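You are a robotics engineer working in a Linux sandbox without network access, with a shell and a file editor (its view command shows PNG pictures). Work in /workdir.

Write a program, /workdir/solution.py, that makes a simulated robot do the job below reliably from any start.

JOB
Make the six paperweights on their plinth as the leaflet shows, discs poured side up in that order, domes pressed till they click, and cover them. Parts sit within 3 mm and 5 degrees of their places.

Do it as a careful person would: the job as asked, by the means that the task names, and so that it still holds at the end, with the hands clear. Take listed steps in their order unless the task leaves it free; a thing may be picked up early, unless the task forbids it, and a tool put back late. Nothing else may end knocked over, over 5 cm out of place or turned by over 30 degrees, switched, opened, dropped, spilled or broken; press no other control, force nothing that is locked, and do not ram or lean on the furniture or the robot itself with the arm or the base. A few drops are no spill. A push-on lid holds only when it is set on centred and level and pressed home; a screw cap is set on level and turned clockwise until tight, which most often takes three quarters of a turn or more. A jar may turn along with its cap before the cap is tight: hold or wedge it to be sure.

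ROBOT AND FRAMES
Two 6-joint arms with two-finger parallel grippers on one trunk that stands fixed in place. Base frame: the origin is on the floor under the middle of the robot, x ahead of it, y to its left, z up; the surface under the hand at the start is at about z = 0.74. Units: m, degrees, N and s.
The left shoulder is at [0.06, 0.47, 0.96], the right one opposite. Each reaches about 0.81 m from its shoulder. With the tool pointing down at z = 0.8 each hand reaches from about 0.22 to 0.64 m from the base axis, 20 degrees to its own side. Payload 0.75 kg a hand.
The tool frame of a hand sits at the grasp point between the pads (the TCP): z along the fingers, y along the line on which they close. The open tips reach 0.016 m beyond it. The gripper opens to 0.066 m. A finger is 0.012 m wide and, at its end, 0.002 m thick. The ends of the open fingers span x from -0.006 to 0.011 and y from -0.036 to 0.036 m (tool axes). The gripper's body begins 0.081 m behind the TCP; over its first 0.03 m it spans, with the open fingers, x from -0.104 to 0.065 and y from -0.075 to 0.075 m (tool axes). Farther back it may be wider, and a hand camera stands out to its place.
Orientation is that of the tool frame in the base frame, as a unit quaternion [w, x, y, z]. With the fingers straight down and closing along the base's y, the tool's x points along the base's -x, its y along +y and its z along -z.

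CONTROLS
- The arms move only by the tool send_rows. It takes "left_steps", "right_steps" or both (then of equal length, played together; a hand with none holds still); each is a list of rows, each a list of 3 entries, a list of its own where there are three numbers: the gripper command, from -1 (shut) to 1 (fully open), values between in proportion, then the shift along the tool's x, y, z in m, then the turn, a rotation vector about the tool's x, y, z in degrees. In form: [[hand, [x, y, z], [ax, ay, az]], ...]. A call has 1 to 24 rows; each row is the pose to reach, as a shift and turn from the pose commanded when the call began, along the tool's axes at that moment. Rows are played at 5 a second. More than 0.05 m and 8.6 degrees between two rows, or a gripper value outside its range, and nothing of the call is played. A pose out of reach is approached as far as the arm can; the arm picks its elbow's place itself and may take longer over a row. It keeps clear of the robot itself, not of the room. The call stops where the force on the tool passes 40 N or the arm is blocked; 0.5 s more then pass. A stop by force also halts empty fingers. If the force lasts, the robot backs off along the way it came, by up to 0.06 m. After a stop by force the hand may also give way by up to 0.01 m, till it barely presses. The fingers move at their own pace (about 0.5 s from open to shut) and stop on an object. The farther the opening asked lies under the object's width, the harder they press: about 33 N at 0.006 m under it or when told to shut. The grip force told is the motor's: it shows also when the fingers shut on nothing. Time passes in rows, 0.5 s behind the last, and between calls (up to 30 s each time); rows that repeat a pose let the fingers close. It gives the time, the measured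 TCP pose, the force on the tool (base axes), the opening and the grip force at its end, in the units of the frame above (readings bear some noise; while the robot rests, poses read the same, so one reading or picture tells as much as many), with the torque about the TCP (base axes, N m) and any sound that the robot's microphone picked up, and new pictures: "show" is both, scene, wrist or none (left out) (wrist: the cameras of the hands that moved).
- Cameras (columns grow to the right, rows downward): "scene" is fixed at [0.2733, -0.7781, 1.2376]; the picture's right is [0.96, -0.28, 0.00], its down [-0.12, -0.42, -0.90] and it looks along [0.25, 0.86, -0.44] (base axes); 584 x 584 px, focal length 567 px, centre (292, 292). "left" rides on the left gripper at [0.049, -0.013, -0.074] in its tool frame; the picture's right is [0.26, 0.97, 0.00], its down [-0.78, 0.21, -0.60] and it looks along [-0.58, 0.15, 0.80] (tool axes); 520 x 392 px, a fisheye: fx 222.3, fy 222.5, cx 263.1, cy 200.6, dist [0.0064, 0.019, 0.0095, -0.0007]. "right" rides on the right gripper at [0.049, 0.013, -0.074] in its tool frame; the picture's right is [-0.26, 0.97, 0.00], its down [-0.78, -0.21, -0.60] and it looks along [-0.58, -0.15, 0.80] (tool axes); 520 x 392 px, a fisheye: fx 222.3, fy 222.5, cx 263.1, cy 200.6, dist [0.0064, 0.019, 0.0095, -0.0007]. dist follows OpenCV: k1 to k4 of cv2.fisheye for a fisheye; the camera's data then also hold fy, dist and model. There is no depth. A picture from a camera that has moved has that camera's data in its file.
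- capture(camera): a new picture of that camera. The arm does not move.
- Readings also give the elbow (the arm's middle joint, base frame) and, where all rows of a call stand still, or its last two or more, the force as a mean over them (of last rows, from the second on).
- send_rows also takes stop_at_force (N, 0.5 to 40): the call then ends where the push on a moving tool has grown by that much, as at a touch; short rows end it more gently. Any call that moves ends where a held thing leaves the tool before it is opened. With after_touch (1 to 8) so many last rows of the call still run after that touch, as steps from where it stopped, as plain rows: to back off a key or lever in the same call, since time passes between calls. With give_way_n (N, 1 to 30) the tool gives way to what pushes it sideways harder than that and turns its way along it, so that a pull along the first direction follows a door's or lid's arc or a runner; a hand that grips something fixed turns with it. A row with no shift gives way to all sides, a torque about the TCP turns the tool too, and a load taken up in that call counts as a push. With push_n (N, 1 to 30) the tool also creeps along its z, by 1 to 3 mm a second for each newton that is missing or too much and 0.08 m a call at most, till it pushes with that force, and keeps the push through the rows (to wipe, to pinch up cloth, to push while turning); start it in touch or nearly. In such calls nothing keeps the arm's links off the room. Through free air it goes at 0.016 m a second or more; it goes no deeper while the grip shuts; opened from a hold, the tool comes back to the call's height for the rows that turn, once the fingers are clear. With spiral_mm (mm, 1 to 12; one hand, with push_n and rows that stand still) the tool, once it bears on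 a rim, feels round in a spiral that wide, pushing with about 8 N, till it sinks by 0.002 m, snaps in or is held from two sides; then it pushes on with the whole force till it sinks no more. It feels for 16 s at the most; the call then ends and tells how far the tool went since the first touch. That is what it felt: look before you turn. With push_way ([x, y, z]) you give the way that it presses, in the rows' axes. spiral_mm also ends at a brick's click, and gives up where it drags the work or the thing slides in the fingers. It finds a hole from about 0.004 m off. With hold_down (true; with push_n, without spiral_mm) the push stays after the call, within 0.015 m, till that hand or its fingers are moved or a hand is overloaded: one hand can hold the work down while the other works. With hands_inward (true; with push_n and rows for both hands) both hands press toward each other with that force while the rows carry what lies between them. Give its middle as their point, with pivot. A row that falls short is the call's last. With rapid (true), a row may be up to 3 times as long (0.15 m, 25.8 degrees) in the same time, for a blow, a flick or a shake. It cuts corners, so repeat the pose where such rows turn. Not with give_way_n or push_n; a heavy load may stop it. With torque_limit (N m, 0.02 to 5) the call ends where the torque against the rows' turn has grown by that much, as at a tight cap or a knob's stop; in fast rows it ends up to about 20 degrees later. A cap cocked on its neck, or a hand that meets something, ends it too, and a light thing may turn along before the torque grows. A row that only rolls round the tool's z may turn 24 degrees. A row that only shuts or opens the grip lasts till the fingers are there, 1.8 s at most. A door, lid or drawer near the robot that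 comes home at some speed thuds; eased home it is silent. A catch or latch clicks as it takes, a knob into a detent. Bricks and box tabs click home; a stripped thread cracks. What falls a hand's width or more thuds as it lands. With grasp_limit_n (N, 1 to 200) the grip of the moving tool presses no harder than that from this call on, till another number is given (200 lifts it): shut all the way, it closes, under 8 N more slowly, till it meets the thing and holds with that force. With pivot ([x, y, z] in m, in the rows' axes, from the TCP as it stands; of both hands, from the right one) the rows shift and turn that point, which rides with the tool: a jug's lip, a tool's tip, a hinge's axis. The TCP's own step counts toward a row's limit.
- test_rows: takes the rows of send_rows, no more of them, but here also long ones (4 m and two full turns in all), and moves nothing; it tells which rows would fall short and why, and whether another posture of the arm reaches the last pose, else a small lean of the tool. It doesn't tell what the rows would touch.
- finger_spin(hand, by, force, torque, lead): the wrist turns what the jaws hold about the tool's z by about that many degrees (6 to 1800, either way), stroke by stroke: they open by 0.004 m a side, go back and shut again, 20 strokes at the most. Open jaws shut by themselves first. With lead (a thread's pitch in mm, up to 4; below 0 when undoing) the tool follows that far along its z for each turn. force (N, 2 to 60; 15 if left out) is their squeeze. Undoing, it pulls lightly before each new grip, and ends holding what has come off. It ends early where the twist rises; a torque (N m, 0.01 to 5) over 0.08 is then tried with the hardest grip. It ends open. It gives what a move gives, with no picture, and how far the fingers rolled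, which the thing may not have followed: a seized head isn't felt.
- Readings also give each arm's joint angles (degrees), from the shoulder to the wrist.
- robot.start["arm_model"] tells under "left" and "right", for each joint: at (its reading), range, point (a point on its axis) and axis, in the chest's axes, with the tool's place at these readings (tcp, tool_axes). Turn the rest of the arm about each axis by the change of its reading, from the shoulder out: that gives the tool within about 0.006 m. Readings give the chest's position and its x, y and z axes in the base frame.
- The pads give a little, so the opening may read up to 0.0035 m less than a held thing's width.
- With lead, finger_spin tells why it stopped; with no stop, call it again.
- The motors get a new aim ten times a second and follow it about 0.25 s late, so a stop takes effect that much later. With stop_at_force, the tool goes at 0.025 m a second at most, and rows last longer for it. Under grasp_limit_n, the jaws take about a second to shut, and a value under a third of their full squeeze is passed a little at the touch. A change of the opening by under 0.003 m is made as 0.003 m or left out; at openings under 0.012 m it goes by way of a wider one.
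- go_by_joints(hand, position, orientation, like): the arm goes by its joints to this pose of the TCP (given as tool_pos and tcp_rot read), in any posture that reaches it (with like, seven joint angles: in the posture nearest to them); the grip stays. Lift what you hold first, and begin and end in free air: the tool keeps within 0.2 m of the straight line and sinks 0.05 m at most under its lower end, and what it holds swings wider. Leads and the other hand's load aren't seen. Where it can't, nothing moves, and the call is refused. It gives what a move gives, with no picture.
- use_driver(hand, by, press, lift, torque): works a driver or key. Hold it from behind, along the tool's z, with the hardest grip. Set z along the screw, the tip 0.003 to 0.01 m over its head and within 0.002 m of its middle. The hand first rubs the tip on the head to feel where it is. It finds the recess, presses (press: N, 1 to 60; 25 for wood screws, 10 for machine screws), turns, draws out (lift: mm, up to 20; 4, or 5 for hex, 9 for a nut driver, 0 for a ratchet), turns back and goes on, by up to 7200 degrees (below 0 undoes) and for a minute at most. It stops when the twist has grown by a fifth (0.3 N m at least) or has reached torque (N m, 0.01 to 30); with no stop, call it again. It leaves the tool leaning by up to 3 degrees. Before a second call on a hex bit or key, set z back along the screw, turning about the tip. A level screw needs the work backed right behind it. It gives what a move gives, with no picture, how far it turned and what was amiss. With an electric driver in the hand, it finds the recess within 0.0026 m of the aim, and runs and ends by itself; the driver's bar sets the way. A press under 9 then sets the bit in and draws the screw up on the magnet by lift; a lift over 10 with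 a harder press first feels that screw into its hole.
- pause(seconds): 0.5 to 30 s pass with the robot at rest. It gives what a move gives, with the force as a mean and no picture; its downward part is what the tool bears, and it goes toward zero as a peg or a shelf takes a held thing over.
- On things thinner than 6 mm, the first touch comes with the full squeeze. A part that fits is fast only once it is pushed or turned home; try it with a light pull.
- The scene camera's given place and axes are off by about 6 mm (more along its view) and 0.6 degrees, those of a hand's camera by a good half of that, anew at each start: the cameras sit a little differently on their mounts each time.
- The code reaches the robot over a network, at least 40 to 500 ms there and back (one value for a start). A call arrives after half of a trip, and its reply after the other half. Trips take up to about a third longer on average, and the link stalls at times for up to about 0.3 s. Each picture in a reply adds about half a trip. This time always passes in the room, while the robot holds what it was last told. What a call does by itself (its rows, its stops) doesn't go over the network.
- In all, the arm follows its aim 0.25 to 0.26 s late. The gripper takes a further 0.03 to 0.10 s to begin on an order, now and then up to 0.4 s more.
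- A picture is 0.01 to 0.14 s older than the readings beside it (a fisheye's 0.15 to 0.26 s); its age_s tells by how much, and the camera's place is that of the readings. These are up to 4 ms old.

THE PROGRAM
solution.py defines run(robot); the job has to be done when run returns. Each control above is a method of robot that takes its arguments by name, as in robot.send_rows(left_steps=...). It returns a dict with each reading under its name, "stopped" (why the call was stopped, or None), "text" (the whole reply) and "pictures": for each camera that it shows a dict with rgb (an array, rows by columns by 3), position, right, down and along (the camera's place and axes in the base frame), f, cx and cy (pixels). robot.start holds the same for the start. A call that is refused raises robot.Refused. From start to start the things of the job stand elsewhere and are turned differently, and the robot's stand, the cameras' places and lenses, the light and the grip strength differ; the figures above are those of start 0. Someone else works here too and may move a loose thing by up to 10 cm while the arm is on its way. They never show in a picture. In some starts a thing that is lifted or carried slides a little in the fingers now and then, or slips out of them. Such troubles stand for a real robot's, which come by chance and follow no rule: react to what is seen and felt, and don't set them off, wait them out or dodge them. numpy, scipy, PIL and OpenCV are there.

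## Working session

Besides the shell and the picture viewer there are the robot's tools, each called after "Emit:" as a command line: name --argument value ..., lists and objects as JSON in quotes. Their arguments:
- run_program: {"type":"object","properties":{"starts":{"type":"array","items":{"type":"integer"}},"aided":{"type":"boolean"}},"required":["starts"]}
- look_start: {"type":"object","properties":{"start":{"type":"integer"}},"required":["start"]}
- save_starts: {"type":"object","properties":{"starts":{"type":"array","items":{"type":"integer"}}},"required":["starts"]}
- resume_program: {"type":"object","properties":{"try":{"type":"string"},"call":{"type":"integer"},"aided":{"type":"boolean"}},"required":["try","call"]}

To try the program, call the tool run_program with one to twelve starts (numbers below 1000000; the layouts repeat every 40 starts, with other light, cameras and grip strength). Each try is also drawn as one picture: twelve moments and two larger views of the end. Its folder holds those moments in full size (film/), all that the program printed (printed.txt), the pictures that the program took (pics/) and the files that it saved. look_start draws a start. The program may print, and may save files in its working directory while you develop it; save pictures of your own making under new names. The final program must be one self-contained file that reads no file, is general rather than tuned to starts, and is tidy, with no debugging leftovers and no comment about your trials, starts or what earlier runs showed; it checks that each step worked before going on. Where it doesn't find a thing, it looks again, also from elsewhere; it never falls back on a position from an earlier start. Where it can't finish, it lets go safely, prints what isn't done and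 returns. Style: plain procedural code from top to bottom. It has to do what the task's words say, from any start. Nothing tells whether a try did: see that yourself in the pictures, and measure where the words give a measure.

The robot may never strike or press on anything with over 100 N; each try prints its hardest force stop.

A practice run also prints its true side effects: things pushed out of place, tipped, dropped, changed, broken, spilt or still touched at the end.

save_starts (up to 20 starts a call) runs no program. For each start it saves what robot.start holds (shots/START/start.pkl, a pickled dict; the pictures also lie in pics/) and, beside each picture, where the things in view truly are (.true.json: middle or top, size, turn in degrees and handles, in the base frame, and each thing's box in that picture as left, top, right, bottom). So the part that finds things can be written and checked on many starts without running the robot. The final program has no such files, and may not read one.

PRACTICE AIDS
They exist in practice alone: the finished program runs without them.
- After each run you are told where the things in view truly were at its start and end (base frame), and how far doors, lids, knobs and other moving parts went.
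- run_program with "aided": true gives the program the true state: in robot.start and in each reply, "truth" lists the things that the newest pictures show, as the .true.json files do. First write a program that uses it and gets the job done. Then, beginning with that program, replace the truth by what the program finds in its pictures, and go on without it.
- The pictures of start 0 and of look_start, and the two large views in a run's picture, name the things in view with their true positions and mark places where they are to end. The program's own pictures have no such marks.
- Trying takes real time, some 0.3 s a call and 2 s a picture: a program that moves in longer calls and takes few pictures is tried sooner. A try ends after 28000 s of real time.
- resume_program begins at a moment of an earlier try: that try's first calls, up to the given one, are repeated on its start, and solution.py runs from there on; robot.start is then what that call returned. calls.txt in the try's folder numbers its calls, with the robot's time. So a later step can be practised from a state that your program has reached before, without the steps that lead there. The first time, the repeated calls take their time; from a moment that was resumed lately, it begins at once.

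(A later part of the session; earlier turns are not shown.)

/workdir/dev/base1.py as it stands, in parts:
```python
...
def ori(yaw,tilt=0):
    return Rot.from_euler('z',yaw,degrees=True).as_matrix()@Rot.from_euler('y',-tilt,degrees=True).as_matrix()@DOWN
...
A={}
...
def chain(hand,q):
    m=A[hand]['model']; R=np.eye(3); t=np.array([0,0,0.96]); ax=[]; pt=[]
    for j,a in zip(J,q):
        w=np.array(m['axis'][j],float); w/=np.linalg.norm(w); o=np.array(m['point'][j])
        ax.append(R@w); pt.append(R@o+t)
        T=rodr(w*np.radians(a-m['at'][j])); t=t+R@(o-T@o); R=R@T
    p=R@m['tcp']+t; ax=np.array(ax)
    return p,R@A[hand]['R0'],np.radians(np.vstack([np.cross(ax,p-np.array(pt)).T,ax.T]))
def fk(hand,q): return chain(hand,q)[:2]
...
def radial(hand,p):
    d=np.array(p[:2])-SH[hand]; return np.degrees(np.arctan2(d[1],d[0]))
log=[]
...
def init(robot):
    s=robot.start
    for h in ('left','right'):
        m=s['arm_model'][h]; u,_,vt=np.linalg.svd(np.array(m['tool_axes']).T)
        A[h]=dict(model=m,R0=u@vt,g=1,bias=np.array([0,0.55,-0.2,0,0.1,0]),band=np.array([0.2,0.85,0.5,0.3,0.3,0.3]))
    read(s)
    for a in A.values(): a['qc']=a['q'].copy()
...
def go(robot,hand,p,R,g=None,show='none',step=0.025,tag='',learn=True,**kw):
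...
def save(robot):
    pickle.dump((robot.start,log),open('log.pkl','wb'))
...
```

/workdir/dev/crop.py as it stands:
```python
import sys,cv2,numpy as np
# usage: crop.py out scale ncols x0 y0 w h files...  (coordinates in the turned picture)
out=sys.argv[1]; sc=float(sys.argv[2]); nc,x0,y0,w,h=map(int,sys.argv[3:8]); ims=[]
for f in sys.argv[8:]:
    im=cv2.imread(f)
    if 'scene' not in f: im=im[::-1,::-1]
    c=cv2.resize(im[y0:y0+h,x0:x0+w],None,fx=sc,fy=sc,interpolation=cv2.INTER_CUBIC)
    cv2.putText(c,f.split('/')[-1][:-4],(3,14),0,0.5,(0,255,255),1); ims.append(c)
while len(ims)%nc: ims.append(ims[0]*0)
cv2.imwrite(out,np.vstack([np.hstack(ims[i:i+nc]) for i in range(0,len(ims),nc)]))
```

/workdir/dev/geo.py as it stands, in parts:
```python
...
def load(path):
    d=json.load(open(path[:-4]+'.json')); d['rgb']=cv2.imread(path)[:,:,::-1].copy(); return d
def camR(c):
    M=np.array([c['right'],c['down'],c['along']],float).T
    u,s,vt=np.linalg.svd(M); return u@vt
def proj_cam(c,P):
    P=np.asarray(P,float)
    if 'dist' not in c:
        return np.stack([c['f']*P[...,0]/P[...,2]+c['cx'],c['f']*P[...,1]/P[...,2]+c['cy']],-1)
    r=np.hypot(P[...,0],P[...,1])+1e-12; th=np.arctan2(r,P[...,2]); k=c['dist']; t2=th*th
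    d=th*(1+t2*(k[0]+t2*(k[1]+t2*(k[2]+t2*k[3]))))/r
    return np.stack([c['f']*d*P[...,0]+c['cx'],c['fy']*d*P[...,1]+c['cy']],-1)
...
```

View /workdir/v/a.png

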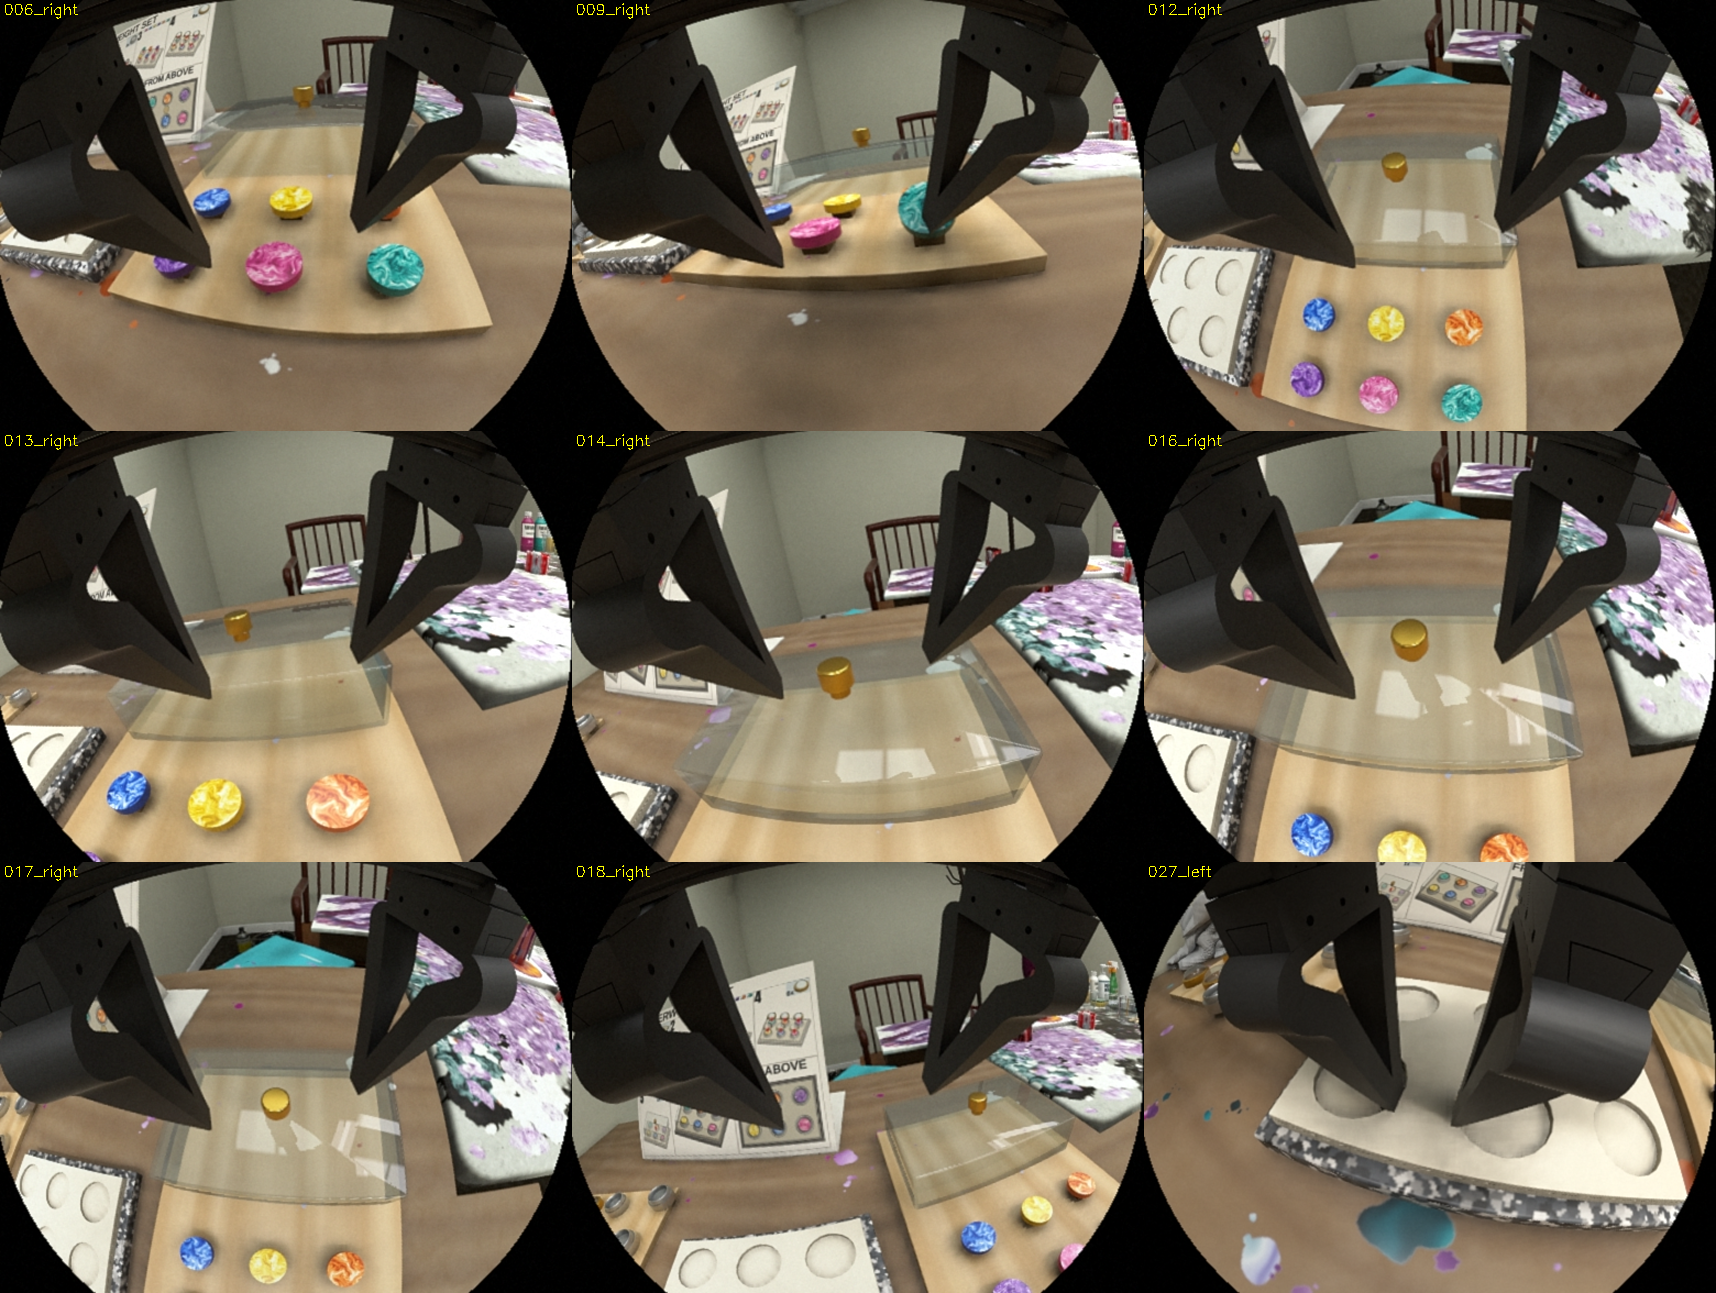

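```bash
cd /workdir
cd dev; cat > shape.py <<'EOF'
from geo import *
import sys
# radial brightness structure of the parts, seen through a fitted pose
def circ(r,z,n=72):
    a=np.arange(n)*2*np.pi/n; return np.stack([r*np.cos(a),r*np.sin(a),np.full(n,z)],1)*1e-3
def draw(c,t,R,circles,S=7,half=62):
    u0=proj_cam(c,t+R@[0,0,0.01]).round().astype(int)-half
    im=cv2.resize(c['rgb'][u0[1]:u0[1]+2*half,u0[0]:u0[0]+2*half],None,fx=S,fy=S,interpolation=cv2.INTER_CUBIC)
    for (r,z),col in zip(circles,[(255,0,0),(0,255,0),(0,0,255),(255,0,255),(0,255,255),(255,255,0),(0,0,0)]):
        for p in (proj_cam(c,circ(r,z,48)@R.T+t)-u0+0.5)*S: cv2.circle(im,tuple(p.astype(int)),1,col,-1)
    return im[::-1,::-1]
def grads(c,s):
    g=cv2.GaussianBlur(c['rgb'].astype(np.float32),(0,0),s)
    return cv2.Sobel(g,-1,1,0,ksize=3)/8,cv2.Sobel(g,-1,0,1,ksize=3)/8
def inside(prof,P):
    r=np.hypot(P[...,0],P[...,1])*1e3; z=P[...,2]*1e3; o=np.zeros(r.shape,bool)
    for r0,r1,z0,z1 in prof: o|=(r>r0+.15)&(r<r1-.15)&(z>z0+.15)&(z<z1-.15)
    return o
def vis(prof,P,eye):
    d=eye-P; d/=np.linalg.norm(d,axis=1)[:,None]
    return ~inside(prof,P[:,None]+d[:,None]*np.arange(0.3,45,0.5)[None,:,None]*1e-3).any(1)
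def score(c,G,t,R,circles,V):
    tot=0
    for (r,z),v in zip(circles,V):
        uv=proj_cam(c,circ(r,z)@R.T+t); d=np.roll(uv,-1,0)-np.roll(uv,1,0); n=np.stack([-d[:,1],d[:,0]],1)/np.linalg.norm(d,axis=1)[:,None]
        s=[np.stack([ndi.map_coordinates(g[...,k],[uv[v,1],uv[v,0]],order=1) for k in range(3)],1) for g in G]
        m=np.linalg.norm(s[0]*n[v,:1]+s[1]*n[v,1:],axis=1); tot+=np.sqrt(m+1).sum()
    return tot
from scipy.optimize import minimize
def poseR(c,x): return camR(c).T@Rot.from_rotvec([x[3]*0.01,x[4]*0.01,0]).as_matrix()
def fitviews(files,centre,shape,par,fixed):
    cs=[load(f) for f in files]
    for c in cs: c['f']+=1.4; c['fy']+=1.4; c['cy']+=1.5
    xs=[]
    for c in cs:
        t=camR(c).T@(centre+[-.002,-.002,-.003]-c['position']); R=camR(c).T
        circles,prof=shape(par); V=[vis(prof,circ(*k),-R.T@t) for k in circles]; G=grads(c,1.2)
        best=max((score(c,G,t+d,R,circles,V),tuple(d)) for d in [np.array([a,b,0])*1e-3 for a in range(-7,8) for b in range(-7,8)])
        xs.append(np.r_[(t+best[1])*1e3,0,0])
    Gs=[grads(c,0.6) for c in cs]
    for it in range(4):
        circles,prof=shape(par); Vs=[[vis(prof,circ(*k),-poseR(c,x).T@x[:3]*1e-3) for k in circles] for c,x in zip(cs,xs)]
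        for i,c in enumerate(cs):
            cand=[minimize(lambda x:-score(c,Gs[i],x[:3]*1e-3,poseR(c,x),circles,Vs[i])+0.3*(x[3:]@x[3:]),xs[i]*np.r_[[k]*3,1,1],method='Nelder-Mead',options=dict(initial_simplex=xs[i]*np.r_[[k]*3,1,1]+np.vstack([np.zeros(5),np.eye(5)*0.6]),xatol=0.03,fatol=0.1)) for k in ((0.96,1,1.04) if it==0 else (1,))]
            xs[i]=min(cand,key=lambda r:r.fun).x
        for k in range(len(par)):
            if k in fixed: continue
            vals=par[k]+np.arange(-1.2,1.21,0.05)
            sc=[sum(score(c,G,x[:3]*1e-3,poseR(c,x),shape(np.r_[par[:k],v,par[k+1:]])[0],V) for c,G,x,V in zip(cs,Gs,xs,Vs)) for v in vals]
            par[k]=vals[np.argmax(sc)]
        print(par.round(2))
    for c,x in zip(cs,xs): print(((camR(c)@x[:3]*1e-3+c['position']-centre)*1e3).round(1),(x[3:]*0.573).round(1))
    return [draw(c,x[:3]*1e-3,poseR(c,x),shape(par)[0],S=4) for c,x in zip(cs,xs)]
if __name__=='__main__':
    P='../runs/006_start6/pics/'
    def sett(p):
        R,zs,rn,zt,ri,zf=p
        return [(R,0),(R,zs),(rn,zs),(rn,zt),(ri,zt),(ri,zf)],[(-1,R,0,zf),(ri,R,0,zs),(ri,rn,0,zt)]
    a=fitviews([P+f'{n:03d}_left.png' for n in (4,5,6,7,9,10)],np.array([0.413,0.28,0.749]),sett,np.array([21,12,18,18,16.2,11.]),[0])
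    def dome(p):
        R,z1,r2,z2=p
        return [(R,0),(R,z1),(r2,z2)],[(r2,R,0,z1)]
    b=fitviews([P+f'{n:03d}_left.png' for n in (14,15,17,18,19,20)],np.array([0.432,0.418,0.749]),dome,np.array([21.75,11,17.5,12.]),[0])
    cv2.imwrite('../v/a.png',np.vstack([np.hstack(a[:1]+a[2:4]+a[5:]),np.hstack(b[:1]+b[2:4]+b[5:])])[:,:,::-1])
EOF
time python3 shape.py
```

```text
[21.   11.95 18.   18.   16.2  10.65]
[21.   11.9  18.   18.   16.2  10.45]
[21.   11.85 18.   18.   16.2  10.25]
[21.   11.85 18.   18.   16.2  10.15]
[-2.2 -2.3 -6.9] [-1.1 -1.5]
[ 0.2 -2.4 -1.5] [-1.6 -2.8]
[ 0.2 -1.5 -2. ] [0.9 0.6]
[ 1.3 -2.1 -2.4] [ 0.4 -1.4]
[ 3.9 -3.7 -2.9] [ 0.2 -1.8]
[ 3.2 -4.  -3.4] [-0.   1.7]
[21.75 11.   17.6  11.55]
[21.75 11.   17.65 11.4 ]
[21.75 11.   17.65 11.4 ]
[21.75 11.   17.65 11.35]
[-1.4 -0.8 -6.1] [-0.2  0.3]
[ 0.1 -0.5 -4.9] [-0.2 -1.1]
[ 1.6 -0.4 -4.8] [-0.6 -0.7]
[ 3.2  0.3 -3.2] [ 0.5 -1.2]
[ 2.5 -0.6 -3.4] [ 1.1 -1.3]
[ 3.5 -0.7 -3. ] [ 1.5 -1.3]
real	0m21.352s
user	0m20.804s
sys	0m0.341s
```

View /workdir/v/a.png

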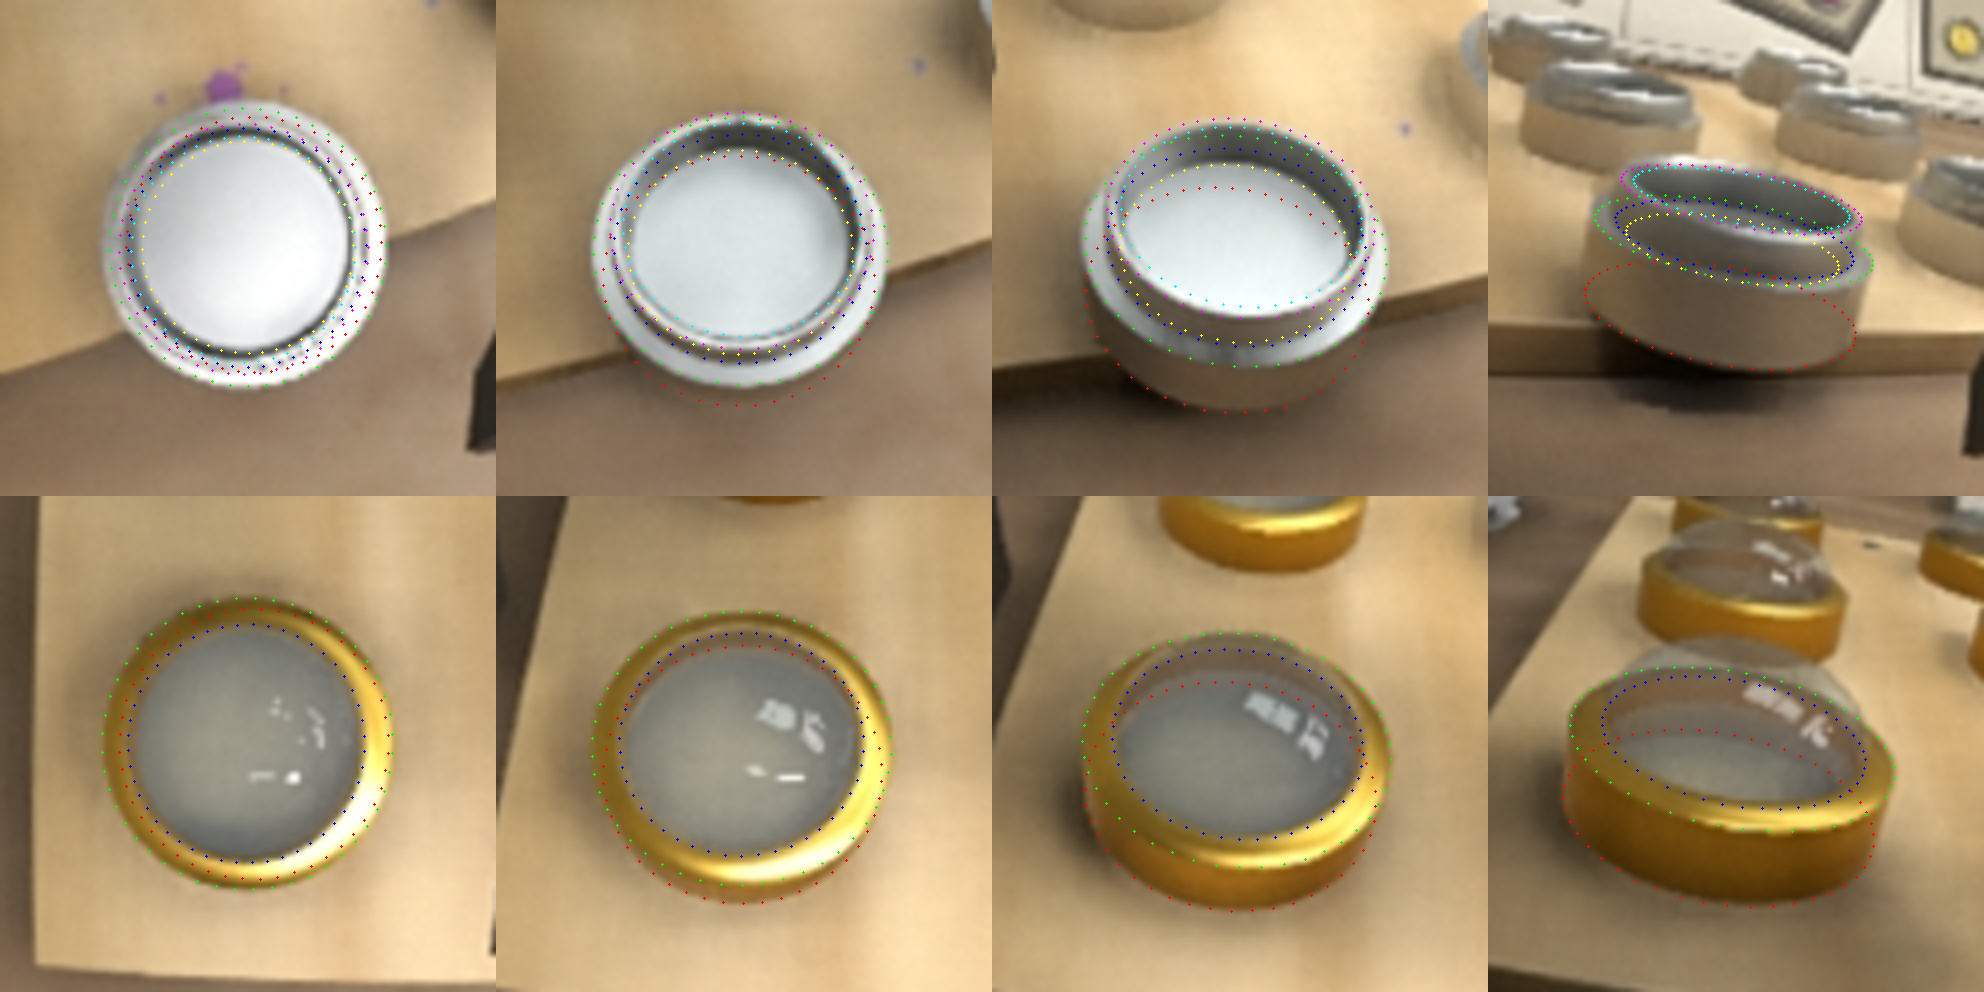

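```bash
cd /workdir
cat dev/base1.py > solution.py; cat >> solution.py <<'EOF'
def run(robot):
    init(robot); rng=np.random.default_rng(1)
    go(robot,'right',[0.33,-0.4,0.98],ori(15))
    for hand,P in (('left',[(0.34,0.0,0.83),(0.47,0.33,0.84)]),('right',[(0.34,0.0,0.83),(0.5,-0.25,0.88)])):
        for p in P:
            p=np.array(p); R=ori(radial(hand,p),3)
            go(robot,hand,p+[0,0,0.04],R)
            for k in range(14):
                t=p+rng.uniform(-1,1,3)*[0.02,0.02,0.02]
                go(robot,hand,t,R,step=0.004,tag='mid')
                for i in range(2): go(robot,hand,t,R,step=0.004,tag='fix')
                go(robot,hand,A[hand]['p']+rng.uniform(-1,1,3)*0.003,R,step=0.002,tag='small')
        go(robot,hand,[0.33,0.4 if hand=='left' else -0.4,0.98],ori(0))
    save(robot)
EOF
cat > dev/an2.py <<'EOF'
import sys; sys.path.insert(0,'/workdir/dev')
from base1 import *
class R_: pass
for d in sys.argv[1:]:
    st,L=pickle.load(open(d+'/log.pkl','rb')); rb=R_(); rb.start=st; init(rb)
    for hand in ('left','right'):
        M=[r for r in L if r['hand']==hand and r['tag']]
        tau=np.array([(chain(hand,r['q'])[2]*180/np.pi).T@np.r_[r[hand+'_contact_force'],r[hand+'_wrist_torque']] for r in M])
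        lag=np.array([r['q']-r['qc'] for r in M]); mv=np.array([r['q']-r['qb'] for r in M]); want=np.array([r['qd']-r['qb'] for r in M]); tags=np.array([r['tag'] for r in M])
        print(d,hand)
        for j in range(6):
            k=np.polyfit(lag[:,j],tau[:,j],1); res=tau[:,j]-np.polyval(k,lag[:,j])
            s=f' j{j} K {k[0]:.2f} t0 {k[1]:.2f} res {res.std():.2f} |'
            for nm,lo,hi in (('big',0.8,99),('sm',0.03,0.8)):
                for sg in (1,-1):
                    m=(want[:,j]*sg>lo)&(want[:,j]*sg<=hi)
                    if m.sum()>2: s+=f' {nm}{sg:+d} {lag[m,j].mean():.2f}±{lag[m,j].std():.2f} stuck {np.mean(abs(mv[m,j])<0.06):.1f}'
            print(s)
        for t in ('mid','fix','small'):
            E=np.array([(fk(hand,r['q'])[1]*[-1,1,-1]).T@(fk(hand,r['q'])[0]-r['pd']) for r in M if r['tag']==t])*1000; print('  ',t,E.mean(0),E.std(0))
EOF
```

```text
(no output)
```

Emit:
run_program --starts '[2,9]'

```text
start 2: the program ran to its end; ended at 345 s after 231 calls; force stops 0; side effects: none; picture: runs/008_start2/film.png
truly, at the start (base frame, m): slate plinth middle [0.533, 0.018, 0.752], turned -162.0 degrees; metal setting middle [0.553, 0.274, 0.758], turned -90.0 degrees; teal poured disc middle [0.54, -0.307, 0.759], turned -90.0 degrees; metal setting middle [0.553, 0.202, 0.758], turned -90.0 degrees; orange poured disc middle [0.598, -0.307, 0.759], turned -90.0 degrees; metal setting middle [0.625, 0.274, 0.758], turned -90.0 degrees; purple poured disc middle [0.54, -0.183, 0.759], turned -90.0 degrees; metal setting middle [0.634, 0.192, 0.758], turned 149.0 degrees; yellow poured disc middle [0.598, -0.245, 0.759], turned -90.0 degrees; metal setting middle [0.697, 0.274, 0.758], turned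 -90.0 degrees; blue poured disc middle [0.598, -0.183, 0.759], turned -90.0 degrees; metal setting middle [0.725, 0.194, 0.758], turned 44.0 degrees; pink poured disc middle [0.54, -0.245, 0.759], turned -90.0 degrees; clear cover middle [0.723, -0.245, 0.784], turned -90.0 degrees; glass dome middle [0.521, 0.418, 0.76], turned -135.0 degrees; glass dome middle [0.508, 0.343, 0.758], turned 126.0 degrees
truly, at the end (base frame, m): slate plinth middle [0.533, 0.018, 0.752], turned -162.0 degrees; metal setting middle [0.553, 0.274, 0.758], turned -90.0 degrees; teal poured disc middle [0.54, -0.307, 0.759], turned -90.0 degrees; metal setting middle [0.553, 0.202, 0.758], turned -90.0 degrees; orange poured disc middle [0.598, -0.307, 0.759], turned -90.0 degrees; metal setting middle [0.625, 0.274, 0.758], turned -90.0 degrees; purple poured disc middle [0.54, -0.183, 0.759], turned -90.0 degrees; metal setting middle [0.634, 0.192, 0.758], turned 149.0 degrees; yellow poured disc middle [0.598, -0.245, 0.759], turned -90.0 degrees; metal setting middle [0.697, 0.274, 0.758], turned -90.0 degrees; blue poured disc middle [0.598, -0.183, 0.759], turned -90.0 degrees; metal setting middle [0.725, 0.194, 0.758], turned 44.0 degrees; pink poured disc middle [0.54, -0.245, 0.759], turned -90.0 degrees; clear cover middle [0.723, -0.245, 0.784], turned -90.0 degrees; glass dome middle [0.521, 0.418, 0.76], turned -135.0 degrees; glass dome middle [0.508, 0.343, 0.758], turned 126.0 degrees

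start 9: the program ran to its end; ended at 311 s after 231 calls; force stops 0; side effects: none; picture: runs/008_start9/film.png
truly, at the start (base frame, m): slate plinth middle [0.526, 0.084, 0.752], turned 153.0 degrees; metal setting middle [0.43, 0.322, 0.758], turned 104.0 degrees; teal poured disc middle [0.439, -0.269, 0.759], turned -92.0 degrees; metal setting middle [0.419, 0.253, 0.758], turned 125.0 degrees; orange poured disc middle [0.497, -0.271, 0.759], turned -92.0 degrees; metal setting middle [0.525, 0.324, 0.758], turned -90.0 degrees; purple poured disc middle [0.444, -0.145, 0.759], turned -92.0 degrees; metal setting middle [0.525, 0.252, 0.758], turned -90.0 degrees; yellow poured disc middle [0.499, -0.209, 0.759], turned -92.0 degrees; metal setting middle [0.597, 0.324, 0.758], turned -90.0 degrees; blue poured disc middle [0.502, -0.147, 0.759], turned -92.0 degrees; metal setting middle [0.618, 0.244, 0.758], turned -55.0 degrees; pink poured disc middle [0.441, -0.207, 0.759], turned -92.0 degrees; clear cover middle [0.624, -0.215, 0.784], turned -92.0 degrees; glass dome middle [0.453, 0.468, 0.76], turned -90.0 degrees; glass dome middle [0.43, 0.402, 0.76], turned -65.0 degrees
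truly, at the end (base frame, m): slate plinth middle [0.526, 0.084, 0.752], turned 153.0 degrees; metal setting middle [0.43, 0.322, 0.758], turned 104.0 degrees; teal poured disc middle [0.439, -0.269, 0.759], turned -92.0 degrees; metal setting middle [0.419, 0.253, 0.758], turned 125.0 degrees; orange poured disc middle [0.497, -0.271, 0.759], turned -92.0 degrees; metal setting middle [0.525, 0.324, 0.758], turned -90.0 degrees; purple poured disc middle [0.444, -0.145, 0.759], turned -92.0 degrees; metal setting middle [0.525, 0.252, 0.758], turned -90.0 degrees; yellow poured disc middle [0.499, -0.209, 0.759], turned -92.0 degrees; metal setting middle [0.597, 0.324, 0.758], turned -90.0 degrees; blue poured disc middle [0.502, -0.147, 0.759], turned -92.0 degrees; metal setting middle [0.618, 0.244, 0.758], turned -55.0 degrees; pink poured disc middle [0.441, -0.207, 0.759], turned -92.0 degrees; clear cover middle [0.624, -0.215, 0.784], turned -92.0 degrees; glass dome middle [0.453, 0.468, 0.76], turned -90.0 degrees; glass dome middle [0.43, 0.402, 0.76], turned -65.0 degrees
```

```bash
cd /workdir/v; python3 ../dev/an2.py $(ls -d ../runs/*_start2 | tail -1) $(ls -d ../runs/*_start9 | tail -1)
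```

```text
../runs/008_start2 left
 j0 K 0.64 t0 -0.03 res 0.25 | big+1 -0.13±0.11 stuck 0.0 big-1 0.18±0.07 stuck 0.0 sm+1 -0.18±0.08 stuck 0.2 sm-1 0.19±0.07 stuck 0.3
 j1 K -0.06 t0 0.47 res 1.45 | big+1 -0.11±0.16 stuck 0.0 big-1 1.53±0.16 stuck 0.0 sm+1 -0.19±0.12 stuck 0.1 sm-1 1.49±0.17 stuck 0.3
 j2 K 6.41 t0 1.38 res 2.14 | big+1 -0.80±0.22 stuck 0.0 big-1 0.14±0.33 stuck 0.0 sm+1 -0.73±0.27 stuck 0.1 sm-1 0.17±0.22 stuck 0.1
 j3 K 0.05 t0 -0.02 res 0.11 | big-1 0.97±0.20 stuck 0.2 sm+1 -0.21±0.16 stuck 0.0 sm-1 0.66±0.41 stuck 0.3
 j4 K -3.85 t0 0.31 res 2.50 | big+1 0.11±0.29 stuck 0.0 big-1 0.46±0.21 stuck 0.0 sm+1 0.17±0.20 stuck 0.0 sm-1 0.36±0.25 stuck 0.0
 j5 K 0.01 t0 0.01 res 0.04 | big+1 -0.43±0.20 stuck 0.0 big-1 -0.10±0.33 stuck 0.0 sm+1 -0.43±0.25 stuck 0.1 sm-1 0.07±0.25 stuck 0.0
   mid [-0.36 -0.99 -0.71] [0.68 1.42 0.83]
   fix [-0.14 -0.78 -0.56] [0.99 1.26 1.13]
   small [-0.21 -0.94 -0.52] [0.87 1.36 1.06]
../runs/008_start2 right
 j0 K 0.77 t0 0.02 res 0.28 | big+1 -0.12±0.08 stuck 0.0 big-1 0.24±0.08 stuck 0.0 sm+1 -0.14±0.07 stuck 0.1 sm-1 0.21±0.06 stuck 0.3
 j1 K 0.14 t0 0.63 res 1.36 | big+1 -0.22±0.21 stuck 0.0 big-1 1.58±0.13 stuck 0.0 sm+1 -0.29±0.14 stuck 0.2 sm-1 1.53±0.16 stuck 0.4
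 j2 K 4.68 t0 0.21 res 2.46 | big+1 -0.63±0.28 stuck 0.0 big-1 0.33±0.43 stuck 0.0 sm+1 -0.67±0.32 stuck 0.2 sm-1 0.28±0.32 stuck 0.2
 j3 K -0.01 t0 0.03 res 0.12 | sm+1 -0.15±0.16 stuck 0.0 sm-1 0.49±0.29 stuck 0.2
 j4 K -2.80 t0 -0.03 res 2.42 | big+1 0.01±0.33 stuck 0.0 big-1 0.49±0.27 stuck 0.0 sm+1 -0.03±0.22 stuck 0.0 sm-1 0.39±0.28 stuck 0.1
 j5 K 0.02 t0 0.00 res 0.03 | big+1 -0.24±0.16 stuck 0.0 big-1 0.22±0.26 stuck 0.0 sm+1 -0.22±0.17 stuck 0.1 sm-1 0.14±0.25 stuck 0.1
   mid [-1.01  0.99 -1.43] [0.83 0.86 0.96]
   fix [-0.31  0.59 -0.7 ] [1.25 0.88 1.43]
   small [-0.7   1.02 -0.89] [1.17 0.84 1.11]
../runs/008_start9 left
 j0 K 0.58 t0 -0.01 res 0.26 | big+1 -0.18±0.12 stuck 0.0 big-1 0.18±0.09 stuck 0.0 sm+1 -0.15±0.09 stuck 0.1 sm-1 0.23±0.08 stuck 0.4
 j1 K 0.29 t0 0.43 res 1.11 | big+1 -0.37±0.17 stuck 0.0 big-1 1.38±0.27 stuck 0.0 sm+1 -0.37±0.12 stuck 0.3 sm-1 1.38±0.19 stuck 0.3
 j2 K 4.38 t0 0.04 res 2.34 | big+1 -0.48±0.34 stuck 0.0 big-1 0.42±0.38 stuck 0.0 sm+1 -0.40±0.30 stuck 0.1 sm-1 0.31±0.41 stuck 0.1
 j3 K 0.00 t0 0.01 res 0.12 | big-1 1.07±0.12 stuck 0.1 sm+1 -0.13±0.16 stuck 0.0 sm-1 0.71±0.45 stuck 0.2
 j4 K -2.57 t0 0.44 res 2.21 | big+1 0.01±0.27 stuck 0.0 big-1 0.44±0.23 stuck 0.0 sm+1 0.05±0.29 stuck 0.0 sm-1 0.42±0.23 stuck 0.1
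 j5 K -0.01 t0 0.00 res 0.04 | big+1 -0.54±0.38 stuck 0.0 big-1 -0.12±0.41 stuck 0.0 sm+1 -0.37±0.26 stuck 0.1 sm-1 0.26±0.27 stuck 0.0
   mid [-1.52 -1.34 -0.32] [1.44 1.08 1.14]
   fix [-0.79 -1.21 -0.36] [1.55 1.35 1.43]
   small [-1.55 -1.56 -0.19] [1.58 1.03 1.32]
../runs/008_start9 right
 j0 K 0.56 t0 0.00 res 0.27 | big+1 -0.19±0.08 stuck 0.0 big-1 0.19±0.08 stuck 0.0 sm+1 -0.21±0.10 stuck 0.3 sm-1 0.17±0.10 stuck 0.3
 j1 K -0.01 t0 0.50 res 1.09 | big+1 -0.18±0.34 stuck 0.0 big-1 1.44±0.30 stuck 0.0 sm+1 -0.32±0.16 stuck 0.2 sm-1 1.49±0.16 stuck 0.4
 j2 K 4.88 t0 0.79 res 2.80 | big+1 -0.58±0.34 stuck 0.0 big-1 0.06±0.54 stuck 0.0 sm+1 -0.64±0.25 stuck 0.1 sm-1 0.19±0.31 stuck 0.1
 j3 K -0.07 t0 0.00 res 0.12 | sm+1 -0.38±0.20 stuck 0.4 sm-1 0.45±0.24 stuck 0.4
 j4 K -2.60 t0 0.06 res 2.53 | big+1 0.12±0.23 stuck 0.0 big-1 0.50±0.30 stuck 0.0 sm+1 -0.06±0.32 stuck 0.1 sm-1 0.43±0.20 stuck 0.1
 j5 K 0.04 t0 0.00 res 0.04 | big+1 -0.35±0.22 stuck 0.0 big-1 0.22±0.17 stuck 0.0 sm+1 -0.35±0.21 stuck 0.3 sm-1 0.29±0.28 stuck 0.2
   mid [-0.43 -0.   -0.17] [0.98 0.81 1.14]
   fix [-0.38  0.14 -0.55] [0.99 0.88 1.27]
   small [-0.31  0.09 -0.4 ] [1.04 0.97 0.98]
```

```bash
cd /workdir/v; python3 -c "import matplotlib; print(matplotlib.__version__)"; cat > ../dev/an3.py <<'EOF'
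import sys; sys.path.insert(0,'/workdir/dev')
from base1 import *
class R_: pass
st,L=pickle.load(open('../runs/008_start2/log.pkl','rb')); rb=R_(); rb.start=st; init(rb)
M=[r for r in L if r['hand']=='left' and r['tag']][:56]
for r in M[:28]:
    print(r['tag'][:3],'want',(r['qd']-r['qb'])[[0,1,2,4]],'moved',(r['q']-r['qb'])[[0,1,2,4]],'lag',(r['q']-r['qc'])[[0,1,2,4]],'q',r['q'][[2,4]],np.array(r['left_joint angles'])[[3,5]])
EOF
python3 ../dev/an3.py
```

```text
mid want [ -0.92   0.64   9.61 -10.31] moved [ -1.02   0.68   9.52 -10.18] lag [ 0.1  -0.26 -0.79  0.53] q [71.2  62.87] [71.2 62.8]
fix want [ 0.1  -0.04  0.09 -0.13] moved [ 0.08  0.01  0.52 -0.64] lag [-0.22  1.45 -0.27 -0.11] q [71.72 62.22] [71.7 62.3]
fix want [ 0.02 -0.05 -0.43  0.51] moved [ 0.06 -0.08 -0.49  0.83] lag [-0.16  1.37  0.24  0.12] q [71.23 63.06] [71.3 63. ]
sma want [-0.18  0.36 -0.58 -0.  ] moved [-0.19  0.33 -0.49 -0.08] lag [ 0.2  -0.33  0.39  0.04] q [70.74 62.97] [70.7 63. ]
mid want [  0.22   3.77 -10.52   6.77] moved [  0.3    3.68 -10.34   7.  ] lag [-0.13 -0.39  0.48  0.03] q [60.4  69.97] [60.4 70. ]
fix want [-0.07  0.09 -0.18 -0.23] moved [-0.16  0.2  -0.38 -0.42] lag [ 0.11 -0.19  0.1   0.21] q [60.02 69.55] [60.1 69.5]
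fix want [ 0.09 -0.11  0.2   0.19] moved [-0.02  0.    0.08  0.53] lag [-0.31  1.51 -0.83  0.14] q [60.1  70.08] [60.1 70. ]
sma want [ 0.19 -0.93  1.74 -1.14] moved [ 0.25 -0.63  1.64 -1.16] lag [-0.14  1.7  -0.8   0.38] q [61.74 68.92] [61.9 68.8]
mid want [ 0.84 -3.76  8.62 -5.05] moved [ 0.87 -3.51  8.45 -5.05] lag [-0.17  1.65 -0.87  0.4 ] q [70.19 63.88] [70.1 64. ]
fix want [-0.03 -0.25  0.17 -0.  ] moved [ 0.01 -0.1   0.25 -0.15] lag [-0.16  1.54 -0.62  0.25] q [70.44 63.72] [70.4 63.8]
fix want [-0.04 -0.14 -0.08  0.15] moved [-0.06  0.01 -0.35  0.6 ] lag [0.18 1.56 0.04 0.25] q [70.1  64.32] [70.1 64.3]
sma want [ 0.07  0.17 -0.18 -0.33] moved [ 0.23  0.28 -0.52 -0.11] lag [-0.04 -0.19 -0.04  0.61] q [69.58 64.21] [69.6 64.3]
mid want [ 1.4   1.48 -6.5   5.03] moved [ 1.47  1.94 -7.22  5.67] lag [-0.12  0.16 -0.42  0.44] q [62.36 69.88] [62.4 69.9]
fix want [-0.08 -0.46  0.72 -0.64] moved [-0.14  0.01  0.01 -0.1 ] lag [ 0.14  1.87 -1.41  0.95] q [62.36 69.79] [62.4 69.8]
fix want [ 0.06 -0.47  0.71 -0.55] moved [-0.08 -0.33  0.79 -0.76] lag [-0.35  1.54 -0.62  0.19] q [63.16 69.03] [63.2 69.1]
sma want [ 0.18 -0.35  0.08  0.26] moved [ 0.21 -0.05  0.07  0.69] lag [-0.17  1.7  -0.71  0.23] q [63.23 69.72] [63.2 69.8]
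mid want [-3.84  0.49  0.43 -1.64] moved [-3.89  0.7   0.55 -1.79] lag [ 0.16 -0.1  -0.56  0.25] q [63.78 67.93] [63.6 68.1]
fix want [ 0.04 -0.2  -0.12  0.15] moved [ 0.01  0.05 -0.87  0.87] lag [-0.23  1.66 -0.45  0.52] q [62.91 68.8 ] [63.  68.7]
fix want [ 0.03 -0.26  0.75 -0.72] moved [ 0.05 -0.24  0.87 -0.95] lag [-0.18  1.42 -0.58  0.18] q [63.78 67.85] [63.7 67.9]
sma want [ 0.37  0.07 -0.71  0.72] moved [ 0.31  0.32 -1.05  1.04] lag [-0.26 -0.05 -0.04  0.12] q [62.73 68.89] [62.9 68.8]
mid want [ 2.61  2.1  -4.37  2.05] moved [ 2.69  2.53 -5.    2.53] lag [-0.12  0.13 -0.33  0.28] q [57.72 71.42] [57.8 71.4]
fix want [-0.08 -0.43  0.63 -0.48] moved [-0.02 -0.03  0.04 -0.22] lag [ 0.26  1.81 -1.29  0.66] q [57.76 71.2 ] [57.8 71.2]
fix want [-0.06 -0.41  0.59 -0.26] moved [-0.02 -0.11  0.49 -0.35] lag [ 0.24  1.7  -0.81  0.31] q [58.24 70.85] [58.3 70.8]
sma want [-0.35 -0.2  -0.1   0.2 ] moved [-0.35 -0.06 -0.6   0.93] lag [ 0.2   1.55 -0.19  0.53] q [57.65 71.79] [57.7 71.8]
mid want [ 1.21 -5.06 11.18 -6.51] moved [ 1.16 -4.75 10.8  -6.4 ] lag [-0.25  1.7  -1.08  0.5 ] q [68.45 65.39] [68.5 65.4]
fix want [ 0.05 -0.3   0.38 -0.1 ] moved [ 0.13 -0.27  0.57 -0.42] lag [-0.13  1.44 -0.5   0.08] q [69.02 64.96] [69.1 64.9]
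fix want [-0.07 -0.04 -0.2   0.32] moved [-0.21  0.   -0.61  0.82] lag [ 0.06  1.44 -0.11  0.3 ] q [68.42 65.78] [68.6 65.7]
sma want [ 0.19 -0.68  0.85 -0.3 ] moved [ 0.17 -0.31  0.42 -0.13] lag [-0.22  1.77 -1.14  0.57] q [68.83 65.65] [68.9 65.6]Traceback (most recent call last):
  File "<string>", line 1, in <module>
    import matplotlib; print(matplotlib.__version__)
    ^^^^^^^^^^^^^^^^^
ModuleNotFoundError: No module named 'matplotlib'
```

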